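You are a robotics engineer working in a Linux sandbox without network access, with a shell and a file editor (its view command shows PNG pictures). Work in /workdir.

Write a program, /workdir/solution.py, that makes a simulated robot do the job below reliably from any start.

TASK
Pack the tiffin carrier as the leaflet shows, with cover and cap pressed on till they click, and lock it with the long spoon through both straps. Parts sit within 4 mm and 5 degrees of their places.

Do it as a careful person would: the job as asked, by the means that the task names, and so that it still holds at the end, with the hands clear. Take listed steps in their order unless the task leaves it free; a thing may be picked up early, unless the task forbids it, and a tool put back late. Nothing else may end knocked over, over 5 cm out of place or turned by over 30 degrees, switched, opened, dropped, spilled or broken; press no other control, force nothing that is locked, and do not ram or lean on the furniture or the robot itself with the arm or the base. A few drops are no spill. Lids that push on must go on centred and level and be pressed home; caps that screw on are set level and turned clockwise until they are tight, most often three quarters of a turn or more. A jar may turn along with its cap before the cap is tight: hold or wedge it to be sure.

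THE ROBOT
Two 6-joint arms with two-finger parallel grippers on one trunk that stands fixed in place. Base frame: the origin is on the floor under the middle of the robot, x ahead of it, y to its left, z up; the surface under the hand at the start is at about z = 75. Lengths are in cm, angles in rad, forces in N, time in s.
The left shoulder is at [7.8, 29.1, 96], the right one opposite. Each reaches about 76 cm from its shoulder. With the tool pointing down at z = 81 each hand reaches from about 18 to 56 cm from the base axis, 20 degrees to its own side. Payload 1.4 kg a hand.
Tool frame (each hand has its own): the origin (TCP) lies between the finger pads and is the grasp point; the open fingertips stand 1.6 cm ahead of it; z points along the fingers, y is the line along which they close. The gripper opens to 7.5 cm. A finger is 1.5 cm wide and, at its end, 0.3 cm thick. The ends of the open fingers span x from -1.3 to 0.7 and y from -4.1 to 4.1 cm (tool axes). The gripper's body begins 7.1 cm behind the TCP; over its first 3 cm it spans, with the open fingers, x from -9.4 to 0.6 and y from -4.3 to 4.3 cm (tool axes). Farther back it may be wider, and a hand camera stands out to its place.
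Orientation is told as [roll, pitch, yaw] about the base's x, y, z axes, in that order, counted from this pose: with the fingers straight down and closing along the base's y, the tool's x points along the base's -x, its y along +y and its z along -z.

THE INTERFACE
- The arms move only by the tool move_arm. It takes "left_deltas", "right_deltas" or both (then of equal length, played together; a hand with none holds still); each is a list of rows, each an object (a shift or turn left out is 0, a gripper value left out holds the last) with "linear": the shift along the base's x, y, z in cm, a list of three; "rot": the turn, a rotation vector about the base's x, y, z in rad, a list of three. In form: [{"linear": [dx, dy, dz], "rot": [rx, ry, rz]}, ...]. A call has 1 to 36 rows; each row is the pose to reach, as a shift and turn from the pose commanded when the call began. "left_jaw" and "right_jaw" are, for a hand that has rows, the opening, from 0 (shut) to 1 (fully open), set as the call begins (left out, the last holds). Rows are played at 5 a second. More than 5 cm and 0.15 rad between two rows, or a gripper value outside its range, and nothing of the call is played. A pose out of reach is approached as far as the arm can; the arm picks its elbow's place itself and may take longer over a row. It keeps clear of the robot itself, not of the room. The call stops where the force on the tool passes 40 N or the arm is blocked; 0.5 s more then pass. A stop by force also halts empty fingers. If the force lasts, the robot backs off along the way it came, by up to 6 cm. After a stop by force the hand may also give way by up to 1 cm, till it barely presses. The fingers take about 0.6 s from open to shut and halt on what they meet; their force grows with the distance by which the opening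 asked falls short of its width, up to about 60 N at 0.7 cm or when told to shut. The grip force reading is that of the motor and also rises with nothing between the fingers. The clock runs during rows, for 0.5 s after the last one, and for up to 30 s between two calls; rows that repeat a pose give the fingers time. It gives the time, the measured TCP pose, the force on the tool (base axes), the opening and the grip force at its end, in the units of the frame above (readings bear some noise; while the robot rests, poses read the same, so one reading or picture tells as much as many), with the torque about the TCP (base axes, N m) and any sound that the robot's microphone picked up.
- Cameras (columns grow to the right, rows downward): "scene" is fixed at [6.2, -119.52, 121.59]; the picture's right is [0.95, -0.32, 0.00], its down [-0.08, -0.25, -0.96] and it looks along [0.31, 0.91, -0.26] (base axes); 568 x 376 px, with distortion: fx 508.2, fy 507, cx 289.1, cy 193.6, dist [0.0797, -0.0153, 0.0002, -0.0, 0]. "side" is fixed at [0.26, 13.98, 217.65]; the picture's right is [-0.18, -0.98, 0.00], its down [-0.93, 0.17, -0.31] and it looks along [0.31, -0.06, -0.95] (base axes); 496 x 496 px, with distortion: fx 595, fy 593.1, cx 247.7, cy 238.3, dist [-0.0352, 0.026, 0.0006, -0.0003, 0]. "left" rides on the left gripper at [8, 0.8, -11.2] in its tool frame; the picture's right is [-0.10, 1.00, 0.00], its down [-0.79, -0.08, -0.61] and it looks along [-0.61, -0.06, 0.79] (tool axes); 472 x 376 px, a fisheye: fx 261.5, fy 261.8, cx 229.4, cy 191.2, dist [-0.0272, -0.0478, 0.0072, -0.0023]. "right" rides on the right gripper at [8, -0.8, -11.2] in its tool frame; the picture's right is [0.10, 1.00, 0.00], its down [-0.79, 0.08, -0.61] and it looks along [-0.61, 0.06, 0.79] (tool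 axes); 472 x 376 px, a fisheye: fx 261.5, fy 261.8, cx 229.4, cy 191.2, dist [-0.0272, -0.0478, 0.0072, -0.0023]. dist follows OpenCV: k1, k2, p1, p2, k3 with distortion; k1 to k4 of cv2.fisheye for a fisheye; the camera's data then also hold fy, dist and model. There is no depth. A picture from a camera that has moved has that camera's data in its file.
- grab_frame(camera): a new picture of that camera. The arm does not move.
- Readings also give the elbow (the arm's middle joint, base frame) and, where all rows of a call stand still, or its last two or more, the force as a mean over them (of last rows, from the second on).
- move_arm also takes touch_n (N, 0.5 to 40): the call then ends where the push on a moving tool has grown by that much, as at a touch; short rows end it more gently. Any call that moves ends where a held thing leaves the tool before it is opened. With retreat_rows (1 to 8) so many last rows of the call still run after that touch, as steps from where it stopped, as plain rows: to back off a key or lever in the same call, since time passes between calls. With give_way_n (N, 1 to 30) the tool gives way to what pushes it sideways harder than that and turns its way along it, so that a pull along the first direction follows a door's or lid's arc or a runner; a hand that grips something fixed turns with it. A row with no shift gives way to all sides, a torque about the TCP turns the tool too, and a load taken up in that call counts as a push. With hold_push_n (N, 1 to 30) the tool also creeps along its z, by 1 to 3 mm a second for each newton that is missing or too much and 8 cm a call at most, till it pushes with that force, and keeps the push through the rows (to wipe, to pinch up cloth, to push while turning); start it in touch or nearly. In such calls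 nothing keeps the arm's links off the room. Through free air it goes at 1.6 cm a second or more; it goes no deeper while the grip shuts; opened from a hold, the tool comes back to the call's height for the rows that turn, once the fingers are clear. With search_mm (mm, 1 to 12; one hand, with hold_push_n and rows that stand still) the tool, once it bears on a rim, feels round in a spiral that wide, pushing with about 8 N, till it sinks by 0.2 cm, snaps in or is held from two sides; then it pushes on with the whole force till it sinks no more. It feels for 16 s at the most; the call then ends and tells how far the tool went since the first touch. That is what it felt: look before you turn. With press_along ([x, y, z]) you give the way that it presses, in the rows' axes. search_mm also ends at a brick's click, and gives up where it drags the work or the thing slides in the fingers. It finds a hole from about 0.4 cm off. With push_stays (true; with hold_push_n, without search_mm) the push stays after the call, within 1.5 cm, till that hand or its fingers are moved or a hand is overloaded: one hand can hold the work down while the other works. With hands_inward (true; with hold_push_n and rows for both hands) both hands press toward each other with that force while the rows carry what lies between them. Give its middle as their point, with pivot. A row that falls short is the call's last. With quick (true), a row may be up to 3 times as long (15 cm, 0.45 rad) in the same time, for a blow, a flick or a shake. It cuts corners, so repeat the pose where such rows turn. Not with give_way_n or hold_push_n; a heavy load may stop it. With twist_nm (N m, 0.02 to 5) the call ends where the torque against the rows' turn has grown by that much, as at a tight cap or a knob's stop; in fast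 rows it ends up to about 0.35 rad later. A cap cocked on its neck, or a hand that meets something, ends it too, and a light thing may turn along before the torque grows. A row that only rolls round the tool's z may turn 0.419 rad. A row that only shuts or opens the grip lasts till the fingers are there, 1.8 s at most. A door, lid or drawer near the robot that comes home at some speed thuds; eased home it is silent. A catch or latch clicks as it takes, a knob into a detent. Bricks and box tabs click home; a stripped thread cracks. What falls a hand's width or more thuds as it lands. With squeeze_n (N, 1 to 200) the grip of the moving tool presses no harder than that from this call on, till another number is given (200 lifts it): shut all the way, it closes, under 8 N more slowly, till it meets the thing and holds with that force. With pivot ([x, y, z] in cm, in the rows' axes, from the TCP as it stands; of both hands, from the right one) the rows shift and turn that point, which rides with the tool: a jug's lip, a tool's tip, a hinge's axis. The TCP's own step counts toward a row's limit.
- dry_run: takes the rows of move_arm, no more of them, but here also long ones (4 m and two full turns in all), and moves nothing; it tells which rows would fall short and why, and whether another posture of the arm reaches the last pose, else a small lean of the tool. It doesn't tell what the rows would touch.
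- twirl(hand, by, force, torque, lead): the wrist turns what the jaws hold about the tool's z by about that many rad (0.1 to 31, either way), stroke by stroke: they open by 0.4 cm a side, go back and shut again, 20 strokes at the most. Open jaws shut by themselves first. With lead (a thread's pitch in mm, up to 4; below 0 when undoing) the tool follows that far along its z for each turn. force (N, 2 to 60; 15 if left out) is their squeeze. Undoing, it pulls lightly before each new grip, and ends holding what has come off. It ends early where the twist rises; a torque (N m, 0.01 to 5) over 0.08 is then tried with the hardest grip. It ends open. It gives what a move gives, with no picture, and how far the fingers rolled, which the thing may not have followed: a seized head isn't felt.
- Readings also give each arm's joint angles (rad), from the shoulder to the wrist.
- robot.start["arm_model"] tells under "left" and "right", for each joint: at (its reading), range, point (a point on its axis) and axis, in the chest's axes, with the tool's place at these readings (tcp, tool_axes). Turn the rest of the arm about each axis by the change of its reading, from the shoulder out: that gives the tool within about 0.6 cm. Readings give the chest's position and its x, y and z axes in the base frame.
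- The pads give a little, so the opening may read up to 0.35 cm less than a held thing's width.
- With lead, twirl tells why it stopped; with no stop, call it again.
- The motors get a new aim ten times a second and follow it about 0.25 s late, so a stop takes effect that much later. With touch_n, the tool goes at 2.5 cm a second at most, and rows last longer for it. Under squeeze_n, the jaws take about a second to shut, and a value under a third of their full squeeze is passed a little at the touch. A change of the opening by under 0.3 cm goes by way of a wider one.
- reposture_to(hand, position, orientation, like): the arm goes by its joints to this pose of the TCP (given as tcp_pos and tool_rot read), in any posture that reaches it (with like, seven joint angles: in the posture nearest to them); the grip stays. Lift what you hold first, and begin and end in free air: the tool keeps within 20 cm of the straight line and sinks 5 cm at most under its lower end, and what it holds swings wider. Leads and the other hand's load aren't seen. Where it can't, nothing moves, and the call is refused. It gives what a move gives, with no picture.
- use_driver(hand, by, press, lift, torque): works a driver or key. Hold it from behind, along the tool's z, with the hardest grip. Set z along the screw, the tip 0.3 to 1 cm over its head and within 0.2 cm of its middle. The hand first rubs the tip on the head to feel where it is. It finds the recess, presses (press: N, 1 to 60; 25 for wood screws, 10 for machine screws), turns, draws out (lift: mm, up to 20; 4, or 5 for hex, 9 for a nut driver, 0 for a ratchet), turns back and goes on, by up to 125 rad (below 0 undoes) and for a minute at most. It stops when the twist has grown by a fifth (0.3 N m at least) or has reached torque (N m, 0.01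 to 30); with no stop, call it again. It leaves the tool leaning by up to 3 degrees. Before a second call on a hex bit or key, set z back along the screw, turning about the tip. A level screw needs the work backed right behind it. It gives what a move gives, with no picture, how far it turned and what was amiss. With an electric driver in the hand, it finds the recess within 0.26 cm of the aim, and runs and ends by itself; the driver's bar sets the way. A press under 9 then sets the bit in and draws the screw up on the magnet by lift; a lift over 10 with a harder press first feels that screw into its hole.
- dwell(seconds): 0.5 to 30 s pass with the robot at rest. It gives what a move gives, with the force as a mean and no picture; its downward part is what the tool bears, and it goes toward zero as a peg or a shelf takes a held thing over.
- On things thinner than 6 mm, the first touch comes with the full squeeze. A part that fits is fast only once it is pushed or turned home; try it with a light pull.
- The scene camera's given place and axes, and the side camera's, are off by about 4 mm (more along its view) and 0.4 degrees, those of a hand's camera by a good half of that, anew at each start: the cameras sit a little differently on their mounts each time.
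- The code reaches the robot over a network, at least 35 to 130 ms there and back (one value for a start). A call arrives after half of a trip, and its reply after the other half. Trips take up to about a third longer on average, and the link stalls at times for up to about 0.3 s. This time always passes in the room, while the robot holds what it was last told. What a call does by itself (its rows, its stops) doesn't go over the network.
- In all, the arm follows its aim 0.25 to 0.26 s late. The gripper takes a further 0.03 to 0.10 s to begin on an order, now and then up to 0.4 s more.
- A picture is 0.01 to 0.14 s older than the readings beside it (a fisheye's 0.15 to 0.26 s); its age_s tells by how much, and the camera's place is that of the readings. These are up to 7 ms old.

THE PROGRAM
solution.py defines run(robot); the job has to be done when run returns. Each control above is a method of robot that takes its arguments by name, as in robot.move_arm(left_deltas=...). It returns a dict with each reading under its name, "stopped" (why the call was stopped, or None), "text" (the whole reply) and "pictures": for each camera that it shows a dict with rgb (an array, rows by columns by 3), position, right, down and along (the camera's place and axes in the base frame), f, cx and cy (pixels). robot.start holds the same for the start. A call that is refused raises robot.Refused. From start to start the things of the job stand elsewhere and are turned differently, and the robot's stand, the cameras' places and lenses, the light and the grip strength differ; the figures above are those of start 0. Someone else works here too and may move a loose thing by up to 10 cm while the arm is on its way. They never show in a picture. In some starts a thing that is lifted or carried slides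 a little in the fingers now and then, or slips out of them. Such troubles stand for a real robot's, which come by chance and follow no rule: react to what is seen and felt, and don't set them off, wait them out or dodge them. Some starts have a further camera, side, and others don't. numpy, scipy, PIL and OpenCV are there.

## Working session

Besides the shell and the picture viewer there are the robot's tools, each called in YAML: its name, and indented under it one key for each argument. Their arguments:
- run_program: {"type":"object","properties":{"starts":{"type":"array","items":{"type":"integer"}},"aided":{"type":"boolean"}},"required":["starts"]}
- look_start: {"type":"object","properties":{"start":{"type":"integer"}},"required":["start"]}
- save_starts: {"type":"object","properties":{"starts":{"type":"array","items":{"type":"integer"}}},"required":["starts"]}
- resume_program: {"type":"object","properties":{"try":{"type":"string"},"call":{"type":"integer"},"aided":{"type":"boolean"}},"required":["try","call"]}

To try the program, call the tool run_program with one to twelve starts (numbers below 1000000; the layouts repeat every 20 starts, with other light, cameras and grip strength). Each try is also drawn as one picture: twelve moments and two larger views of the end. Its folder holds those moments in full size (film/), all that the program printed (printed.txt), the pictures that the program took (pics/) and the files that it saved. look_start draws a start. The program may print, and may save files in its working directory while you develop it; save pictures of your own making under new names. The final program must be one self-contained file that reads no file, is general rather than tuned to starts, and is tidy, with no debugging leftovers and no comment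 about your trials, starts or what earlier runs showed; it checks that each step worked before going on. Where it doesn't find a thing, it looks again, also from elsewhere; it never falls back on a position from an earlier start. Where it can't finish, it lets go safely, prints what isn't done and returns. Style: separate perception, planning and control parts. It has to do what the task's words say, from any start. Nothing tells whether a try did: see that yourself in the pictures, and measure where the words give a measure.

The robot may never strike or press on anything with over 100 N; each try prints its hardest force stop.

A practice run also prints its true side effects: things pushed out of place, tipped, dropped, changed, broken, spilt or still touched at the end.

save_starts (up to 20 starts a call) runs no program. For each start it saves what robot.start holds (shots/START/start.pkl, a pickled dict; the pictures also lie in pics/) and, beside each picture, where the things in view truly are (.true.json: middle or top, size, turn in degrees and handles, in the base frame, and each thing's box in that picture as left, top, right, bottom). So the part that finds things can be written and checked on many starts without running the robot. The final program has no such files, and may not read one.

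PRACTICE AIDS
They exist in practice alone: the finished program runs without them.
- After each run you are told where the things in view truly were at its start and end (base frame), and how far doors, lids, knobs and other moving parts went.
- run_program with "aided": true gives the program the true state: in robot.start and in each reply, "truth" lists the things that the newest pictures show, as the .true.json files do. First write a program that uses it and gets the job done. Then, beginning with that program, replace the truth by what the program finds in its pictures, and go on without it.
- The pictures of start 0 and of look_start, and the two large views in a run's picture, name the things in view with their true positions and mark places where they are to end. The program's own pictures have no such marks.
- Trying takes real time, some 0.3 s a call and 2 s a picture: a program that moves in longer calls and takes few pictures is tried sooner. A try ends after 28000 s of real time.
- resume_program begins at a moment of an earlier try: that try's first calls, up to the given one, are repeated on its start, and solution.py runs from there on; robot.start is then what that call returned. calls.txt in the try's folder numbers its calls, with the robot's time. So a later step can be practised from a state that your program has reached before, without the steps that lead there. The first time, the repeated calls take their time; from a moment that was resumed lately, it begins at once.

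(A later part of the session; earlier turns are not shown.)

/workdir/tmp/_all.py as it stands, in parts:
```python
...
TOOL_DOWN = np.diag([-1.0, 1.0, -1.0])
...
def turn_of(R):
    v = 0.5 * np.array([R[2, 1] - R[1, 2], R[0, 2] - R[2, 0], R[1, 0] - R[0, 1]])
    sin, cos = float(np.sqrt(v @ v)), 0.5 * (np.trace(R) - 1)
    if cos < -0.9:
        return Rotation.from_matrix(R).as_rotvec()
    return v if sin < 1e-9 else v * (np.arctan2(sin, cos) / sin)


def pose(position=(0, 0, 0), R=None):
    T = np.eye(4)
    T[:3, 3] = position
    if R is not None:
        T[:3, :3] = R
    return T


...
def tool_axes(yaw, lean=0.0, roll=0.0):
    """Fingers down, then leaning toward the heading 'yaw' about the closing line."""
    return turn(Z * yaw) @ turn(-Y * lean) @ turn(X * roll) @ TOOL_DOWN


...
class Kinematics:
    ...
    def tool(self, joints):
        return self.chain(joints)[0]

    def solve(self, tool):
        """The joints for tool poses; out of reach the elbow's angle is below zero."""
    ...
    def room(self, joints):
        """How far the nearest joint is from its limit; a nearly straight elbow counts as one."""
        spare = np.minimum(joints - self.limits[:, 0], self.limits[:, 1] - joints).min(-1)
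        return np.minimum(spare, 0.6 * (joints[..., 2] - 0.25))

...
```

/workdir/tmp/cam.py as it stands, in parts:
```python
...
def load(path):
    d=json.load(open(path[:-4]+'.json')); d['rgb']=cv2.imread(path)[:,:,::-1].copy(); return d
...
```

```bash
cd /workdir/tmp; cat > s1.py <<'E'
from dev import *
np.set_printoptions(precision=1,formatter={'float':lambda v:'%6.1f'%v})
log=pickle.load(open(sys.argv[1]+'/log.pkl','rb')); p=log[0][2]
for tag,qc,q,r in log:
    print('%7s'%tag,'moved',(q-p)*1e3,'lag',(qc-q)*1e3); p=q
E
OMP_NUM_THREADS=1 python s1.py ../runs/009_start0
```

```text
     go moved [   0.0    0.0    0.0    0.0    0.0    0.0] lag [  -2.0  -13.9    6.3   -6.7   -4.2  -10.6]
   wait moved [   0.2   -0.1   -0.3    0.7   -0.3   -3.6] lag [  -2.2  -13.8    6.6   -7.4   -3.9   -7.0]
   wait moved [  -0.2   -0.2    0.2   -0.0   -0.1   -0.2] lag [  -1.9  -13.6    6.4   -7.4   -3.8   -6.8]
   wait moved [   0.0    0.0    0.0    0.0    0.0    0.0] lag [  -1.9  -13.6    6.4   -7.4   -3.8   -6.8]
 stair2 moved [   0.0   -2.2    4.0   -1.9    0.0    0.0] lag [   0.0   -9.4    0.3   -3.5   -1.8   -4.8]
 stair2 moved [   1.6    0.6   -0.4   -0.4    0.2    0.6] lag [   0.4   -8.1   -1.3   -1.2   -0.0   -3.4]
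 stair2 moved [   1.9   -0.9    1.3   -1.7    1.9    1.1] lag [   0.5   -5.2   -4.5    2.5    0.1   -2.6]
 stair2 moved [   2.3    1.6   -1.8    2.2    4.3    0.8] lag [   0.3   -4.8   -4.7    2.3   -2.2   -1.3]
 stair2 moved [   1.7   -0.3   -0.8    0.9    0.2    0.7] lag [   0.6   -2.4   -6.0    3.4   -0.4    0.0]
 stair2 moved [  -0.6   -0.5    0.5    1.5   -2.2   -1.9] lag [   3.2    0.1   -8.5    3.9    3.7    3.9]
 stair2 moved [   0.0    0.0    0.0    0.0    0.0    0.0] lag [   5.2    2.1  -10.5    5.9    5.7    5.9]
 stair2 moved [   0.5    0.4   -0.5    0.0    0.1    0.4] lag [   6.8    3.7  -12.0    7.9    7.6    7.4]
 stair2 moved [   2.8    0.1   -6.4    7.8    3.3   -0.5] lag [   6.0    5.6   -7.6    2.1    6.3    9.9]
 stair2 moved [   0.2    0.2   -0.3    0.0    0.1    0.2] lag [   7.7    7.4   -9.3    4.1    8.3   11.7]
 stair2 moved [   1.7    0.6   -0.3   -0.6    0.5    1.6] lag [   8.1    8.9  -11.0    6.7    9.8   12.1]
 stair2 moved [   3.1    0.2   -0.9    1.2    2.8    7.5] lag [   6.9   10.6  -12.1    7.5    9.0    6.6]
 stair2 moved [   2.7   -0.3    0.4   -0.5    0.5    1.6] lag [   6.3   12.9  -14.5    9.9   10.5    7.0]
 stair2 moved [   3.4    9.3   -9.4    7.0    6.2   -0.1] lag [   4.9    5.7   -7.1    4.9    6.3    9.1]
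 stair2 moved [   3.3   -1.2    2.1   -2.3    2.1    1.5] lag [   3.5    8.9  -11.2    9.2    6.3    9.6]
 stair2 moved [  -0.1    0.3   -0.8    0.5   -0.0   -0.1] lag [   5.7   10.6  -12.4   10.6    8.3   11.7]
 stair2 moved [   2.8    7.7   -7.3    5.6    7.5    4.2] lag [   4.9    4.9   -7.1    7.0    2.8    9.5]
 stair2 moved [   4.4    1.3   -2.1   -0.1    1.3    4.3] lag [   2.4    5.6   -7.1    9.1    3.5    7.1]
 stair2 moved [   0.0    0.0    0.0    0.0    0.0    0.0] lag [   4.4    7.6   -9.1   11.1    5.5    9.1]
 stair2 moved [   0.2    0.2   -0.3    0.0    0.1    0.2] lag [   6.2    9.4  -10.8   13.1    7.5   10.9]
 stair2 moved [   0.0    0.0    0.0    0.0    0.0    0.0] lag [   4.2    7.4   -8.8   11.1    5.5    8.9]
 stair2 moved [  -0.4    0.1   -0.2    0.1   -0.1   -0.4] lag [   2.6    5.3   -6.6    9.0    3.6    7.3]
 stair2 moved [   0.0    0.0    0.0    0.0    0.0    0.0] lag [   0.6    3.3   -4.6    7.0    1.6    5.3]
 stair2 moved [  -4.2   -2.2    2.4    0.3   -0.9   -0.3] lag [   2.8    3.5   -5.1    4.7    0.5    3.6]
 stair2 moved [   1.5    0.8   -0.5    0.6    0.4   -0.6] lag [  -0.7    0.6   -2.6    2.1   -1.9    2.2]
 stair2 moved [   0.0    0.0    0.0    0.0    0.0    0.0] lag [  -2.7   -1.4   -0.6    0.1   -3.9    0.2]
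 stair2 moved [  -1.5   -0.4    0.2   -3.0   -0.6    1.1] lag [  -3.2   -3.0    1.1    1.1   -5.3   -2.8]
 stair2 moved [  -1.6   -0.1   -0.7    1.1   -0.5   -1.5] lag [  -3.7   -4.9    3.8   -2.0   -6.8   -3.3]
 stair2 moved [  -0.2   -0.2    0.3   -0.0   -0.1   -0.2] lag [  -5.4   -6.7    5.6   -3.9   -8.8   -5.1]
 stair2 moved [  -0.3    0.0   -0.0   -0.1    0.2    0.7] lag [  -7.1   -8.7    7.6   -5.8  -11.0   -7.8]
 stair2 moved [  -4.9   -0.7    4.7   -5.9   -8.1   -7.0] lag [  -4.2  -10.0    4.9   -1.9   -4.8   -2.8]
 stair2 moved [   0.0   -0.0   -0.4    0.4    0.0    0.0] lag [  -6.2  -12.0    7.3   -4.3   -6.8   -4.8]
 stair2 moved [  -4.0    0.0    1.0   -0.8   -5.8   -0.1] lag [  -4.2  -14.1    8.3   -5.5   -3.0   -6.7]
 stair2 moved [   0.0    0.0    0.0    0.0    0.0    0.0] lag [  -6.2  -16.1   10.3   -7.5   -5.0   -8.7]
 stair2 moved [  -4.6   -5.2    8.9   -6.8   -2.7   -3.7] lag [  -3.6  -12.9    3.4   -2.7   -4.3   -7.0]
 stair2 moved [  -1.0   -2.1    3.2    0.8    0.8   -1.3] lag [  -4.6  -12.8    2.2   -5.5   -7.1   -7.7]
 stair2 moved [  -2.1   -0.8    0.8   -0.9   -2.3   -3.7] lag [  -4.5  -14.0    3.3   -6.6   -6.8   -6.0]
 stair2 moved [   0.5    1.5   -1.9    2.0    1.3    0.2] lag [  -7.0  -17.5    7.2  -10.5  -10.0   -8.2]
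 stair2 moved [  -3.5   -7.5    6.6  -10.2   -5.3   -3.7] lag [  -5.6  -12.0    2.6   -2.3   -6.7   -6.5]
 stair2 moved [  -1.8    0.5   -2.3    2.6   -1.2   -3.7] lag [  -5.8  -14.5    6.9   -7.0   -7.6   -4.8]
  jump1 moved [ -43.2  -59.5   27.2  -55.6  -32.0  -41.0] lag [  -5.5  -13.3    9.8   -9.6  -11.5   -3.6]
   wait moved [  -0.2   -0.2    0.6   -0.4   -0.1   -0.2] lag [  -5.3  -13.1    9.2   -9.2  -11.4   -3.4]
  jump1 moved [  44.7   10.7  -18.3    7.3   36.0   30.1] lag [   3.9   15.5  -16.8    9.4    4.0   10.3]
   wait moved [   0.3    0.6   -1.2    0.9   -0.7   -1.6] lag [   3.7   14.9  -15.6    8.5    4.7   12.0]
  jump1 moved [ -25.1  -27.5   19.0  -28.2  -19.0  -20.0] lag [  -7.8  -10.2    1.0   -4.1   -6.0   -7.1]
   wait moved [   0.1   -0.7    1.1   -1.2    0.8   -1.5] lag [  -7.9   -9.5   -0.1   -3.0   -6.9   -5.7]
  jump1 moved [  19.5   10.5  -39.4   24.4   31.4   48.2] lag [   4.7   14.3  -11.9    7.4    3.7    5.4]
   wait moved [   0.5    0.4   -0.1   -0.4    0.2    0.4] lag [   4.2   13.9  -11.8    7.8    3.5    5.0]
  jump1 moved [ -47.3  -24.7   31.1  -23.2  -22.0  -46.4] lag [  -7.2  -11.8    1.0   -3.6   -5.1   -7.6]
   wait moved [  -1.6    0.1   -0.2    0.4   -0.7   -1.5] lag [  -5.5  -12.0    1.2   -4.1   -4.3   -6.1]
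  jump1 moved [  34.8    1.2  -25.1   31.9   40.2   45.6] lag [   2.7   15.9  -20.5   16.2    1.9    5.4]
   wait moved [   1.2    4.9   -7.0    5.5    2.7    1.8] lag [   1.5   11.0  -13.5   10.7   -0.8    3.6]
  jump1 moved [ -16.8  -16.4   20.8  -16.2  -40.9  -40.1] lag [  -8.1  -16.1    6.8   -0.2   -7.4  -11.1]
   wait moved [  -0.2   -0.2    0.6   -0.4   -0.1   -0.2] lag [  -7.8  -15.9    6.2    0.1   -7.3  -10.9]
  jump1 moved [  33.3    2.9  -35.0   32.3   30.2   29.3] lag [   4.6   15.3  -13.2   10.7    5.5   11.1]
   wait moved [  -0.3    2.8   -2.5    0.9   -1.8   -0.5] lag [   4.9   12.5  -10.7    9.8    7.3   11.6]
  jump1 moved [ -21.6  -28.1   32.3  -34.6  -24.7  -37.0] lag [  -3.7  -13.1    5.9   -8.1    0.3   -4.5]
   wait moved [  -0.2   -0.2    0.2    0.0   -0.1   -0.2] lag [  -3.5  -12.9    5.7   -8.1    0.4   -4.3]
  jump1 moved [  25.7    0.8  -32.5   36.5   54.9   27.3] lag [   2.5   14.1  -16.7   10.5    1.1   10.0]
   wait moved [  -0.5    1.3   -1.9    1.8   -1.9   -0.7] lag [   3.0   12.8  -14.8    8.7    3.0   10.7]
  jump1 moved [ -22.1   -1.5   20.8  -31.6  -43.2  -19.1] lag [  -9.5  -10.9   12.0   -9.9   -8.0   -5.1]
   wait moved [  -0.4   -0.8    4.2   -2.7    0.9    0.2] lag [  -9.1  -10.2    7.8   -7.2   -8.9   -5.3]
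  jump1 moved [  22.4   22.2  -33.7   40.7   18.9   32.3] lag [   1.0   15.0  -11.7   10.9    2.5    4.2]
   wait moved [  -0.3   -0.4    0.6   -0.7   -1.6   -1.8] lag [   1.3   15.3  -12.3   11.6    4.1    6.0]
  ramp5 moved [ -46.5  -11.0   28.7   -9.5  -36.1  -37.8] lag [  -8.5  -13.5    4.7   -4.8   -8.4  -13.3]
   wait moved [  -0.2   -0.2   -0.2    0.4   -0.1   -0.2] lag [  -8.3  -13.3    4.9   -5.2   -8.3  -13.1]
  ramp5 moved [  44.0   28.2  -24.9   15.0   38.3   10.8] lag [   1.6   14.5  -18.3   13.4    5.3    8.5]
   wait moved [   0.2    0.2   -0.2   -0.0    0.1    0.2] lag [   1.4   14.3  -18.1   13.4    5.2    8.3]
  ramp5 moved [ -43.6    2.5   24.5   -6.1  -22.2  -18.6] lag [  -9.1  -15.3   11.3  -11.2  -10.7   -9.2]
   wait moved [   0.2   -0.2   -0.1   -0.1    0.9    2.1] lag [  -9.3  -15.1   11.4  -11.1  -11.6  -11.2]
  ramp5 moved [  35.8    4.7  -13.9    8.6   14.8   22.6] lag [   4.1   11.4  -13.5    5.5    7.8    5.9]
   wait moved [   0.2    0.2   -0.7    0.4    0.1    0.2] lag [   3.9   11.2  -12.9    5.1    7.7    5.7]
  ramp5 moved [ -18.1  -28.3   22.6  -38.4  -32.4  -26.0] lag [  -6.7   -7.6    2.8   -6.9   -7.7   -8.4]
   wait moved [  -0.0   -0.4    0.2   -0.4    0.8    0.1] lag [  -6.7   -7.2    2.6   -6.4   -8.5   -8.5]
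  ramp5 moved [  46.0   25.2  -36.2   19.4   32.2   18.2] lag [   2.7   14.7  -14.6   11.2    3.3    5.2]
   wait moved [   0.2    0.2   -0.7    0.4    0.1    0.2] lag [   2.4   14.4  -14.0   10.8    3.2    5.0]
  ramp5 moved [ -50.6   -1.5   10.5   -7.7  -23.6  -40.2] lag [  -6.9  -17.6    9.5   -9.0   -7.2   -6.6]
   wait moved [   0.0    0.0   -0.4    0.4    0.0    0.0] lag [  -6.9  -17.6    9.9   -9.4   -7.2   -6.6]
  ramp5 moved [  34.3    3.2  -17.3   22.2   28.4   24.2] lag [   8.3    8.6  -11.0    8.1   12.7   10.2]
   wait moved [   0.2    0.2   -0.2   -0.0    0.1    0.2] lag [   8.1    8.4  -10.7    8.1   12.6   10.0]
  ramp5 moved [ -33.4  -26.6   25.3  -15.5  -24.2  -22.8] lag [  -4.0  -19.4   14.4  -14.2   -3.9   -5.1]
   wait moved [  -0.2   -0.2    0.2    0.0   -0.1   -0.2] lag [  -3.8  -19.2   14.2  -14.2   -3.8   -4.9]
  ramp5 moved [  21.5    3.6   -8.2   11.3   25.4   31.1] lag [   3.6    9.3  -12.5   10.4    6.7    9.2]
   wait moved [   2.0    0.1   -0.3    0.5    1.9    2.4] lag [   1.6    9.2  -12.2    9.9    4.8    6.8]
  ramp5 moved [ -50.2  -26.7   31.9  -31.5  -32.4  -42.4] lag [  -7.2  -16.1    8.5  -10.1   -8.6   -7.9]
   wait moved [  -0.2   -0.2    0.6   -0.4   -0.1   -0.2] lag [  -6.9  -15.9    7.9   -9.7   -8.5   -7.7]
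  ramp5 moved [  32.6   15.1  -10.5   22.5   10.7    9.3] lag [   9.6   11.5   -9.3    9.9   13.3   12.6]
   wait moved [   0.0    0.0    0.0    0.0    0.0    0.0] lag [   9.6   11.5   -9.3    9.9   13.3   12.6]
 dither moved [   9.5   26.5  -19.2   23.8   12.0   -4.6] lag [   0.4   -3.6    1.7   -3.2    2.2    3.2]
 dither moved [  20.2   -3.8   -8.5   14.4  -13.7   12.2] lag [  -1.2   -3.8    2.0   -3.7    0.9    0.3]
 dither moved [ -11.3  -13.2   -0.9    4.2   -3.2   15.5] lag [  -2.4    5.2   -7.8    5.7   -0.2    3.9]
 dither moved [   2.3   14.7   -5.4   -1.8   -7.0   19.9] lag [   0.3   -1.8   -1.5   -0.2    2.6    1.7]
 dither moved [ -11.9   20.6    8.2   -8.1    4.4   -4.1] lag [   0.3   -2.9    0.7    2.3    3.8    1.0]
 dither moved [  -4.0   -0.5  -17.3    3.0   22.0   -8.7] lag [  -0.5   -2.3   -1.3   -1.0    0.7    1.1]
  after moved [ -45.3  -28.6   28.7  -48.9  -17.4  -26.5] lag [  -5.9  -11.9    3.6   -7.8   -8.2   -9.1]
  after moved [  46.8   12.8  -41.6   33.4   37.0   30.1] lag [   7.3    9.4   -9.5    5.0    8.0    7.8]
  after moved [ -25.8  -21.4    2.2  -18.8  -20.3  -27.8] lag [  -4.6  -20.8   14.2  -16.8   -9.7   -6.1]
  after moved [  17.0   -0.3  -18.3    9.5   30.8   29.0] lag [   7.9   12.3  -12.2   12.3   12.2   11.1]
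  after moved [ -42.2  -24.6   25.4  -14.5  -30.1  -14.4] lag [  -5.1  -13.7    8.5   -8.3  -10.1   -8.3]
  after moved [  14.8   32.6  -20.4   30.8   22.1   24.5] lag [   7.7   12.5  -15.0   13.0   11.4   13.6]
  after moved [ -15.8   -3.5   20.5  -17.7  -18.0  -38.1] lag [  -2.7  -15.5   13.1  -14.3   -1.2   -6.6]
  after moved [  23.0   15.9   -6.1   25.3   30.7   16.2] lag [   4.7   11.4  -10.8   10.4    2.7    6.9]
```

```bash
cd /workdir/tmp; cat > s2.py <<'E'
from dev import *
np.set_printoptions(precision=1,formatter={'float':lambda v:'%6.1f'%v})
S=pickle.load(open(f'/workdir/shots/0/start.pkl','rb')); K=Kinematics(S,'right')
log=pickle.load(open(sys.argv[1]+'/log.pkl','rb')); p=log[0][2]; j0=np.array(log[0][3]['right_joint angles'])[[0,1,3,4,5,6]]
for tag,qc,q,r in log[:70]:
    j=np.array(r['right_joint angles'])[[0,1,3,4,5,6]]
    A,B=K.tool(qc),K.tool(q)
    print('%7s'%tag,'%.1f'%r['time_s'],'dj',np.rint((j-j0)*1e3*[1,1,1,1,-1,1]).astype(int),'lag',(qc-q)*1e3,'cart',(A-B)[:3,3]*10,turn_of(A[:3,:3]@B[:3,:3].T)*1e3,r['right_force']); j0=j
E
OMP_NUM_THREADS=1 python s2.py ../runs/009_start5
```

```text
     go 5.4 dj [0 0 0 0 0 0] lag [  -2.8    5.6   10.4  -19.6   -5.6   -5.5] cart [   2.1    0.9   -4.2] [   5.6   -2.2    4.0] [0.6, 0.5, -0.7]
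   wait 6.2 dj [0 0 0 0 0 0] lag [  -3.8    6.5    9.1  -17.8   -7.5   -6.7] cart [   2.1    0.8   -4.2] [   6.3   -0.5    4.8] [-0.4, -1.0, 0.6]
   wait 6.9 dj [0 0 0 0 0 0] lag [  -3.7    6.2    9.1  -17.6   -7.5   -6.5] cart [   2.0    0.8   -4.1] [   6.3   -0.5    4.8] [-0.9, 0.1, 0.2]
   wait 7.7 dj [-2  2  0  0  0  0] lag [  -3.4    6.3    8.9  -17.6   -7.4   -6.3] cart [   2.0    0.9   -4.1] [   6.3   -0.5    4.8] [-1.5, -0.4, -0.9]
 stair2 8.4 dj [0 0 0 0 0 0] lag [  -0.7    7.2    8.4  -17.3   -3.5   -3.4] cart [   1.7    1.3   -4.4] [   3.2   -0.8    3.5] [0.5, -0.3, 0.4]
 stair2 9.2 dj [ 2 -2  0 -2  0  0] lag [   0.4   11.3    3.4  -11.2   -2.3   -2.9] cart [   1.4    1.4   -4.6] [  -0.4    3.1    3.8] [-0.5, -0.5, 0.3]
 stair2 10.0 dj [ 0  2  0 -3  0  0] lag [   2.2   13.0    0.6   -3.7    0.5   -1.2] cart [   0.3    1.0   -4.8] [  -5.8    7.6    3.1] [1.0, 0.1, 0.0]
 stair2 10.7 dj [ 3  0  0  0 -3  2] lag [   0.1   13.6    0.8   -3.9   -2.9   -0.7] cart [   0.3    0.8   -5.0] [  -3.5   10.1    1.7] [0.1, -0.9, -0.1]
 stair2 11.5 dj [0 0 0 0 0 0] lag [   2.1   15.5   -1.5   -1.5   -0.9    1.3] cart [   0.0    1.2   -5.2] [  -5.9   11.5    1.3] [0.0, -0.5, -0.1]
 stair2 12.4 dj [ 2 10  0  1  0  0] lag [   3.3    6.2   -2.5   -3.1    1.6    3.7] cart [   0.4    1.6   -1.4] [  -1.1    1.0   -0.7] [0.2, -0.5, -0.4]
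 stair2 13.2 dj [0 0 0 0 0 0] lag [   5.1    8.0   -4.6   -0.7    3.5    5.5] cart [   0.1    1.9   -1.6] [  -3.5    2.4   -1.1] [-0.8, -0.1, 0.9]
 stair2 14.0 dj [ 2  4  0  0 -2  0] lag [   5.7    7.3   -7.3    0.9    5.7    8.9] cart [   0.3    2.0   -0.7] [  -3.8    0.9   -4.4] [-1.0, -0.3, 0.5]
 stair2 14.8 dj [2 0 0 0 0 0] lag [   6.3    9.5   -9.2    2.8    7.3    9.6] cart [   0.3    2.1   -1.0] [  -6.3    2.2   -4.8] [-0.8, -0.7, -1.5]
 stair2 15.5 dj [ 1  2  0  0 -2  7] lag [   5.4    8.5   -9.3    4.5    6.0    4.6] cart [   0.2    1.7   -0.7] [  -6.2    1.5   -0.7] [-1.4, -0.6, 0.1]
 stair2 16.3 dj [0 0 0 0 0 0] lag [   7.5   10.9  -11.5    6.8    9.2    8.4] cart [  -0.1    2.0   -1.0] [  -9.6    3.2   -3.1] [-1.0, -0.9, -0.5]
 stair2 17.1 dj [2 0 0 0 0 2] lag [   7.6   14.4  -15.9   10.1   10.6    8.6] cart [   0.3    2.0   -1.2] [ -12.1    4.4   -3.6] [-1.1, -1.5, -0.4]
 stair2 17.8 dj [  4  12 -12  13  -2   0] lag [   5.4    2.3   -3.8    0.1    8.7    8.2] cart [   0.1    1.2    0.2] [  -5.1   -3.0   -4.8] [-0.9, -0.7, -0.8]
 stair2 18.6 dj [0 0 0 0 0 0] lag [   7.4    4.3   -5.8    2.1   10.7   10.2] cart [  -0.3    1.6   -0.1] [  -7.5   -1.8   -5.3] [-1.0, -0.6, -0.6]
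 stair2 19.3 dj [  7   0   0  -2 -10   7] lag [   3.7    8.6  -10.4    5.7    5.2    6.6] cart [   0.4    1.3   -0.4] [  -5.5    2.7   -4.0] [0.0, -0.1, 0.1]
 stair2 20.1 dj [0 0 0 2 0 0] lag [   5.2    9.1  -10.1    5.3    5.9    8.4] cart [   0.1    1.7   -0.7] [  -6.1    3.2   -4.4] [-1.4, -0.2, -0.5]
 stair2 20.9 dj [ 3  0  0 -2 -2  3] lag [   4.2   10.8  -11.8    8.1    6.7    6.5] cart [   0.3    1.1   -0.9] [  -8.5    4.4   -3.9] [0.5, -0.6, -0.4]
 stair2 21.8 dj [2 0 0 2 0 5] lag [   5.1   12.9  -14.3   10.5    8.9    3.8] cart [   0.4    1.1   -1.1] [ -11.7    3.9   -1.0] [-0.7, 0.1, -0.1]
 stair2 22.6 dj [0 0 0 0 0 0] lag [   7.1   14.9  -16.3   12.5   10.9    5.8] cart [   0.1    1.5   -1.3] [ -14.1    5.1   -1.5] [-0.9, -0.3, -0.4]
 stair2 23.3 dj [ 2  9 -9  8 -2 -1] lag [   6.6   10.2  -11.7    5.0   12.7    9.2] cart [   0.8    1.4   -0.7] [ -10.9   -1.1   -5.7] [-1.2, -0.9, -1.5]
 stair2 24.1 dj [0 0 0 0 0 0] lag [   5.3    7.9   -9.4    2.8   10.9    7.9] cart [   0.9    1.3   -0.4] [  -8.5   -2.2   -5.2] [-1.5, -0.9, -0.8]
 stair2 24.9 dj [0 0 0 0 0 0] lag [   3.1    6.1   -7.7    1.5    8.0    5.6] cart [   1.1    0.9   -0.2] [  -5.6   -2.6   -4.4] [-1.3, -0.7, -0.7]
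 stair2 25.6 dj [-4  0  0 -1 -3  1] lag [   3.8    3.5   -5.6    1.0    0.9    1.2] cart [   0.2    1.8    0.3] [   0.1   -1.0    2.4] [-1.5, 0.0, -1.0]
 stair2 26.4 dj [ 2  0  0  0 -2  0] lag [   1.3    1.3   -2.9   -1.8   -0.7    0.6] cart [   0.6    1.2    0.4] [   2.5   -2.3    0.9] [-0.8, 0.0, -0.7]
 stair2 27.1 dj [-2  0  0 -4  2  0] lag [   1.3    0.3   -1.8    1.5   -1.7   -2.4] cart [  -0.3    0.7    0.4] [   1.1    0.1    4.0] [1.0, -0.8, -0.2]
 stair2 27.9 dj [0 0 0 0 0 2] lag [  -1.2   -3.3    2.1   -2.5   -4.9   -4.5] cart [   0.0    0.3    0.7] [   5.4   -1.9    4.5] [0.4, 0.2, -0.2]
 stair2 28.6 dj [-2  0  0  0  0 -2] lag [  -2.2   -5.3    4.2   -4.7   -6.6   -5.6] cart [   0.2    0.2    1.0] [   7.8   -3.2    4.9] [0.7, -0.3, 0.4]
 stair2 29.4 dj [ 0 -2  0  0  0 -5] lag [  -3.0   -6.3    5.0   -5.5   -6.6   -2.0] cart [   0.2   -0.0    1.1] [   8.7   -2.8    0.8] [0.6, 0.3, 0.0]
 stair2 30.2 dj [0 2 0 0 0 0] lag [  -5.1   -8.1    6.4   -6.6   -9.2   -6.0] cart [   0.5   -0.4    1.5] [  11.2   -4.1    3.2] [0.2, 0.4, -0.7]
 stair2 30.9 dj [-7  0  5 -7 10  0] lag [  -1.5   -9.2    3.0   -2.0   -1.3   -7.8] cart [   0.3   -0.5    2.6] [   4.7   -8.9    6.2] [0.0, -0.7, -0.2]
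 stair2 31.7 dj [ 0 -2  0  0  0  0] lag [  -3.3  -11.0    4.7   -4.0   -3.3   -9.6] cart [   0.7   -0.8    2.9] [   7.1  -10.2    6.6] [0.6, 0.7, 0.2]
 stair2 32.5 dj [0 0 0 0 0 0] lag [  -4.9  -13.1    7.2   -6.5   -5.2  -11.2] cart [   0.9   -1.2    3.0] [   9.5  -11.5    7.1] [0.5, -0.2, -0.7]
 stair2 33.2 dj [-5  0  0 -2  4 -7] lag [  -1.9  -16.1   10.6   -8.2   -2.9   -4.9] cart [  -0.2   -0.7    3.2] [   9.2  -11.7    3.6] [1.3, 0.1, -0.3]
 stair2 34.0 dj [-2  0  2  0  2 -2] lag [  -2.4  -17.3   10.8   -9.5   -4.4   -5.5] cart [   0.0   -0.5    3.7] [  11.6  -13.0    4.0] [1.8, 0.6, 1.2]
 stair2 34.8 dj [0 0 0 0 0 0] lag [  -3.7  -19.6   12.8  -11.4   -6.2   -6.8] cart [   0.1   -0.7    4.0] [  14.0  -14.4    4.5] [0.9, 0.9, -0.1]
 stair2 35.5 dj [-3 -7  7 -8  7 -5] lag [  -1.8  -14.5    8.6   -5.2   -1.8   -4.2] cart [  -0.4   -0.9    3.1] [   6.9   -9.9    2.7] [1.2, 0.9, -0.4]
 stair2 36.3 dj [-2  0  0  0  0  0] lag [  -3.8  -16.4   10.0   -6.5   -4.1   -7.2] cart [  -0.0   -1.3    3.4] [   9.3  -11.3    4.2] [1.8, 0.4, 0.7]
 stair2 37.0 dj [-2 -2  0  0  0 -3] lag [  -3.8  -15.8   10.0   -7.8   -6.3   -6.7] cart [  -0.0   -0.8    3.3] [  11.5  -10.6    4.4] [0.4, 0.8, 0.4]
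 stair2 37.8 dj [0 0 0 0 0 0] lag [  -5.9  -17.5   11.6   -9.7   -8.3   -8.8] cart [   0.4   -1.2    3.5] [  13.9  -11.9    4.9] [0.7, 0.0, 0.0]
 stair2 38.7 dj [-3 -5  7 -6  3 -4] lag [  -3.9  -14.7    6.7   -4.7   -6.8   -6.3] cart [   0.0   -0.7    3.7] [  11.3   -9.4    4.1] [2.0, 2.0, 0.7]
  jump1 39.4 dj [-44 -63  31 -59  33 -44] lag [  -3.4   -9.8    6.7   -4.2   -8.7   -3.5] cart [  -0.6   -0.3    2.0] [   9.9   -3.8    3.2] [1.2, 0.3, 0.7]
   wait 40.2 dj [0 0 0 0 0 2] lag [  -3.1   -9.6    6.1   -3.8   -8.6   -3.2] cart [  -0.6   -0.2    2.1] [   9.9   -3.8    3.2] [0.9, 0.6, 0.9]
  jump1 41.0 dj [ 46  18 -27  18 -35  32] lag [   5.4   11.8  -10.5    2.5    8.2    9.0] cart [   1.0    1.9   -1.5] [  -6.7    2.6   -5.9] [-1.9, -0.2, -1.2]
   wait 41.7 dj [1 0 0 0 0 0] lag [   4.7   11.8  -10.0    2.2    8.0    8.5] cart [   1.1    1.7   -1.6] [  -6.7    2.6   -5.9] [-1.4, -0.4, -0.4]
  jump1 42.6 dj [-26 -25  15 -32  14 -25] lag [  -6.4  -18.7   11.4   -8.4   -8.0   -6.9] cart [  -0.0   -1.7    4.1] [  12.7  -12.6    3.0] [1.2, 1.4, 1.1]
   wait 43.4 dj [-1  0  2  0  2  0] lag [  -3.6  -18.4   10.9   -8.1   -4.5   -5.4] cart [  -0.3   -1.2    4.1] [  10.3  -13.6    3.1] [1.1, 1.0, 0.3]
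  jump1 44.1 dj [ 26   4 -31  25 -37  47] lag [   1.7   12.0   -7.9    1.4   -0.8    7.7] cart [   0.7    1.8   -2.2] [  -0.6    8.1   -4.8] [-1.3, -1.1, -0.3]
   wait 44.9 dj [0 0 0 0 0 0] lag [   1.2   11.6   -7.0    1.0   -1.0    7.3] cart [   0.7    1.6   -2.3] [  -0.6    8.1   -4.8] [-1.1, -0.6, -0.2]
  jump1 45.6 dj [-56 -21  27 -27  28 -43] lag [  -2.6  -15.5    4.7   -3.8   -5.3   -9.7] cart [  -0.1   -0.6    4.8] [   8.7  -14.4    8.2] [0.4, 1.1, 0.0]
   wait 46.4 dj [2 0 0 0 0 0] lag [  -2.6  -15.5    4.3   -3.4   -5.3   -9.7] cart [  -0.1   -0.6    4.9] [   8.7  -14.4    8.2] [1.3, 0.5, -0.1]
  jump1 47.2 dj [ 33  -2 -24  37 -35  38] lag [   6.7   14.4  -16.9    9.7    7.3    9.9] cart [   0.5    2.4   -0.8] [  -6.9    6.5   -5.2] [-1.2, -1.6, -1.4]
   wait 47.9 dj [0 0 0 0 0 0] lag [   6.9   14.1  -16.1    9.2    7.4   10.0] cart [   0.4    2.4   -0.9] [  -6.9    6.5   -5.2] [-1.4, -0.5, -0.5]
  jump1 48.7 dj [-12 -14  18 -12  30 -35] lag [  -8.2  -14.9    6.0   -3.3  -10.5  -10.2] cart [   0.2   -2.0    4.1] [  11.7  -10.0    5.4] [1.2, 0.7, 0.3]
   wait 49.5 dj [0 0 0 0 0 0] lag [  -8.2  -14.5    5.5   -2.7  -11.4  -12.0] cart [   0.2   -1.9    4.1] [  11.7  -10.0    7.4] [1.5, 0.9, 0.8]
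  jump1 50.2 dj [ 33   5 -34  29 -24  39] lag [   4.7   13.4  -14.2    9.0    6.6    1.8] cart [   0.8    1.5   -1.2] [  -9.0    4.4    0.2] [-2.6, -1.1, -1.3]
   wait 51.0 dj [ 0  5 -5  2  0  0] lag [   5.5    7.4   -8.5    6.1    9.8    3.2] cart [   0.2    0.9   -0.6] [  -9.3    0.7   -1.6] [-0.3, -1.6, -0.1]
  jump1 51.7 dj [-18 -27  32 -38  14 -39] lag [  -7.5  -17.6    8.3   -7.7   -7.6  -11.0] cart [   0.7   -2.1    4.7] [  11.5  -15.8    5.5] [0.7, 0.9, 0.5]
   wait 52.5 dj [0 0 0 0 0 0] lag [  -7.5  -17.1    7.7   -7.7   -7.5  -10.9] cart [   0.8   -2.0    4.7] [  11.5  -15.8    5.5] [0.6, 0.3, 0.8]
  jump1 53.3 dj [ 18   1 -27  33 -41  26] lag [   6.7    9.5  -20.9   14.7    6.2    4.8] cart [   0.1    2.2    2.1] [  -5.1    1.7   -0.4] [-0.9, -1.2, -1.3]
   wait 54.0 dj [1 0 0 0 0 0] lag [   5.9   10.2  -21.2   15.2    6.5    3.9] cart [   0.3    1.9    1.9] [  -6.0    2.0   -0.4] [0.1, 0.1, -0.7]
  jump1 54.8 dj [-24  -1  18 -30  41 -24] lag [  -6.6  -13.7    9.5   -6.7   -7.6   -7.2] cart [   0.1   -1.8    2.7] [   9.3   -8.9    3.2] [0.3, 0.8, 0.9]
   wait 55.5 dj [2 0 0 0 0 0] lag [  -6.4  -13.5    9.3   -6.8   -7.5   -7.0] cart [   0.1   -1.7    2.7] [   9.3   -8.9    3.2] [1.7, 0.2, 0.5]
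  jump1 56.3 dj [ 24  17 -28  46 -23  28] lag [   0.7   15.2  -16.3    7.5   -0.4    6.4] cart [   1.6    1.7   -1.0] [  -1.5    8.1   -4.7] [-0.8, -1.7, -1.8]
   wait 57.1 dj [ 0  0  0 -2  0  0] lag [   0.6   16.5  -18.4    9.9   -0.7    7.6] cart [   1.5    1.7   -1.0] [  -1.9   10.1   -5.8] [0.3, -0.7, -1.4]
  ramp5 58.6 dj [-52  -7  19  -7  44 -42] lag [  -3.5  -17.0   10.6  -11.1   -5.7   -7.8] cart [   0.1   -0.7    3.8] [  11.1  -15.9    5.9] [0.2, -0.4, 0.0]
   wait 59.4 dj [ 0 -2  2  0 -2  0] lag [  -3.7  -16.7   10.7  -10.9   -6.7   -9.9] cart [   0.1   -0.7    3.7] [  11.1  -16.0    7.9] [0.5, 1.8, -0.5]
```

```bash
cd /workdir; cat > src/k_arm.py <<'E'


# ======================================================================================
# Control 1: an arm that follows joint paths in spite of its friction.
# ======================================================================================

class Friction:
    """A moving joint stops short of its command by a load's share plus a drag against its way."""
    SCATTER = np.array([2.0, 2.8, 3.2, 3.0, 3.0, 2.5]) * 1e-3

    def __init__(self):
        self.terms = np.array([[0, 0, 0, 0, 0, 0], [5, 13, 11, 8.5, 7, 7.5]]).T * 1e-3
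        self.spread = np.tile(np.diag([3e-3, 2.5e-3]) ** 2, (6, 1, 1))

    def lag(self, side):
        return self.terms[:, 0] + side * self.terms[:, 1]

    def doubt(self, load, drag=0.0):
        self.spread[:, 0, 0] += np.square(load)
        self.spread[:, 1, 1] += np.square(drag)

    def learn(self, lag, side, moved):
        for j in np.flatnonzero(moved):
            row = np.array([1.0, side[j]])
            variance = row @ self.spread[j] @ row + self.SCATTER[j] ** 2
            gain = self.spread[j] @ row / variance
            self.terms[j] += gain * np.clip(lag[j] - row @ self.terms[j], -3 * np.sqrt(variance), 3 * np.sqrt(variance))
            self.spread[j] -= np.outer(gain, row @ self.spread[j])


class Arm:
    MOST_ROWS, FULL_OPENING, STILL = 36, 7.5, 0.002
    LOAD_SAG = np.array([1, 9, 7, 4, 4, 1]) * 1e-3

    def __init__(self, robot, hand):
        self.robot, self.hand = robot, hand
        self.kinematics = Kinematics(robot.start, hand)
        self.friction = Friction()
        self.side = np.zeros(6)
        self.read(robot.start)
        self.command = self.joints.copy()

    def read(self, reply):
        value = lambda name: reply[self.hand + '_' + name]
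        axes = Rotation.from_euler('xyz', value('tool_rot')).as_matrix() @ TOOL_DOWN
        self.joints = self.kinematics.solve(pose(value('tcp_pos'), axes))
        self.opening, self.force = float(value('opening')), np.array(value('force'), float)

    def send(self, commands, opening=None, **options):
        """Plays joint commands, one a row; returns the reply."""
        start = self.kinematics.tool(self.command)
        rows = [{'linear': (T[:3, 3] - start[:3, 3]).tolist(), 'rot': turn_of(T[:3, :3] @ start[:3, :3].T).tolist()}
                for T in self.kinematics.tool(np.array(commands))]
        options[self.hand + '_deltas'] = rows
        if opening is not None:
            options[self.hand + '_jaw'] = float(np.clip(opening / self.FULL_OPENING, 0, 1))
        reply = self.robot.move_arm(**options)
        self.read(reply)
        self.command = np.array(commands[-1])
        if reply.get('stopped'):
            self.command = self.joints + self.friction.lag(0)
            self.friction.doubt(self.LOAD_SAG + 0.006)
        return reply

    def follow(self, path, free=True, **options):
        """Leads each joint by its lag, so that the readings follow the path. In free air the lags are learnt."""
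        before, farthest = self.joints, self.joints.copy()
        command, commands, run = self.command.copy(), [], np.zeros(6)
        for joints in path:
            step = joints - farthest
            moving = (np.abs(step) > self.STILL) | ((step * self.side > 0) & (run > 0))
            run = np.where(moving, np.where(step * self.side > 0, run, 0) + np.abs(step), run)
            self.side = np.where(moving, np.sign(step), self.side)
            farthest = np.where(moving, joints, farthest)
            command = np.where(moving, joints + self.friction.lag(self.side), command)
            commands.append(command)
        commands.append(command)
        for first in range(0, len(commands), self.MOST_ROWS):
            reply = self.send(commands[first:first + self.MOST_ROWS], **options)
            if reply.get('stopped'):
                return reply
        travel = min(1.0, float(np.linalg.norm(self.joints - before)))
        self.friction.doubt(2.5e-3 * np.sqrt(travel) + 2e-4, 1e-3 * np.sqrt(travel))
        if free:
            self.friction.learn(self.command - self.joints, self.side, run > 0.007)
        return reply

    def grip(self, opening, rows=3, **options):
        return self.send([self.command] * rows, opening, **options)
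E
cat > solution.py <<'E'
import sys; sys.path.insert(0,'/workdir/tmp')
from dev import *
VIEWS=[(24,46,103,0.2,0.12),(36,38,102,0.0,0.5),(26,20,103,0.1,0.1),(35,10,102,-0.15,0.5),(27,6,102,-0.6,0.15)]
def run(robot):
    arms={h:Arm(robot,h) for h in ('left','right')}; log=[]
    def go(h,v):
        s=1 if h=='left' else -1; a=arms[h]
        q=a.kinematics.solve(pose((v[0],s*v[1],v[2]),tool_axes(s*v[3],v[4])))
        n=int(np.abs(q-a.joints).max()/0.06)+3; u=np.arange(1,n+1)/n; u=u*u*(3-2*u)
        r=a.follow(a.joints+u[:,None]*(q-a.joints))
        print(h,'room %.2f'%a.kinematics.room(q),np.round((a.joints-q)*1e3,1),r['stopped'])
        return r
    def look(h):
        a=arms[h]; p=robot.grab_frame(camera=h)['pictures'][h]
        log.append((h,p,a.joints.copy(),a.side.copy(),a.opening,arms['left' if h=='right' else 'right'].joints.copy()))
    go('right',VIEWS[0])
    for v in VIEWS: go('left',v); look('left')
    go('left',VIEWS[0])
    for v in VIEWS: go('right',v); look('right')
    pickle.dump(({k:v for k,v in robot.start.items()},log),open('log.pkl','wb'))
E
```

```text
(no output)
```

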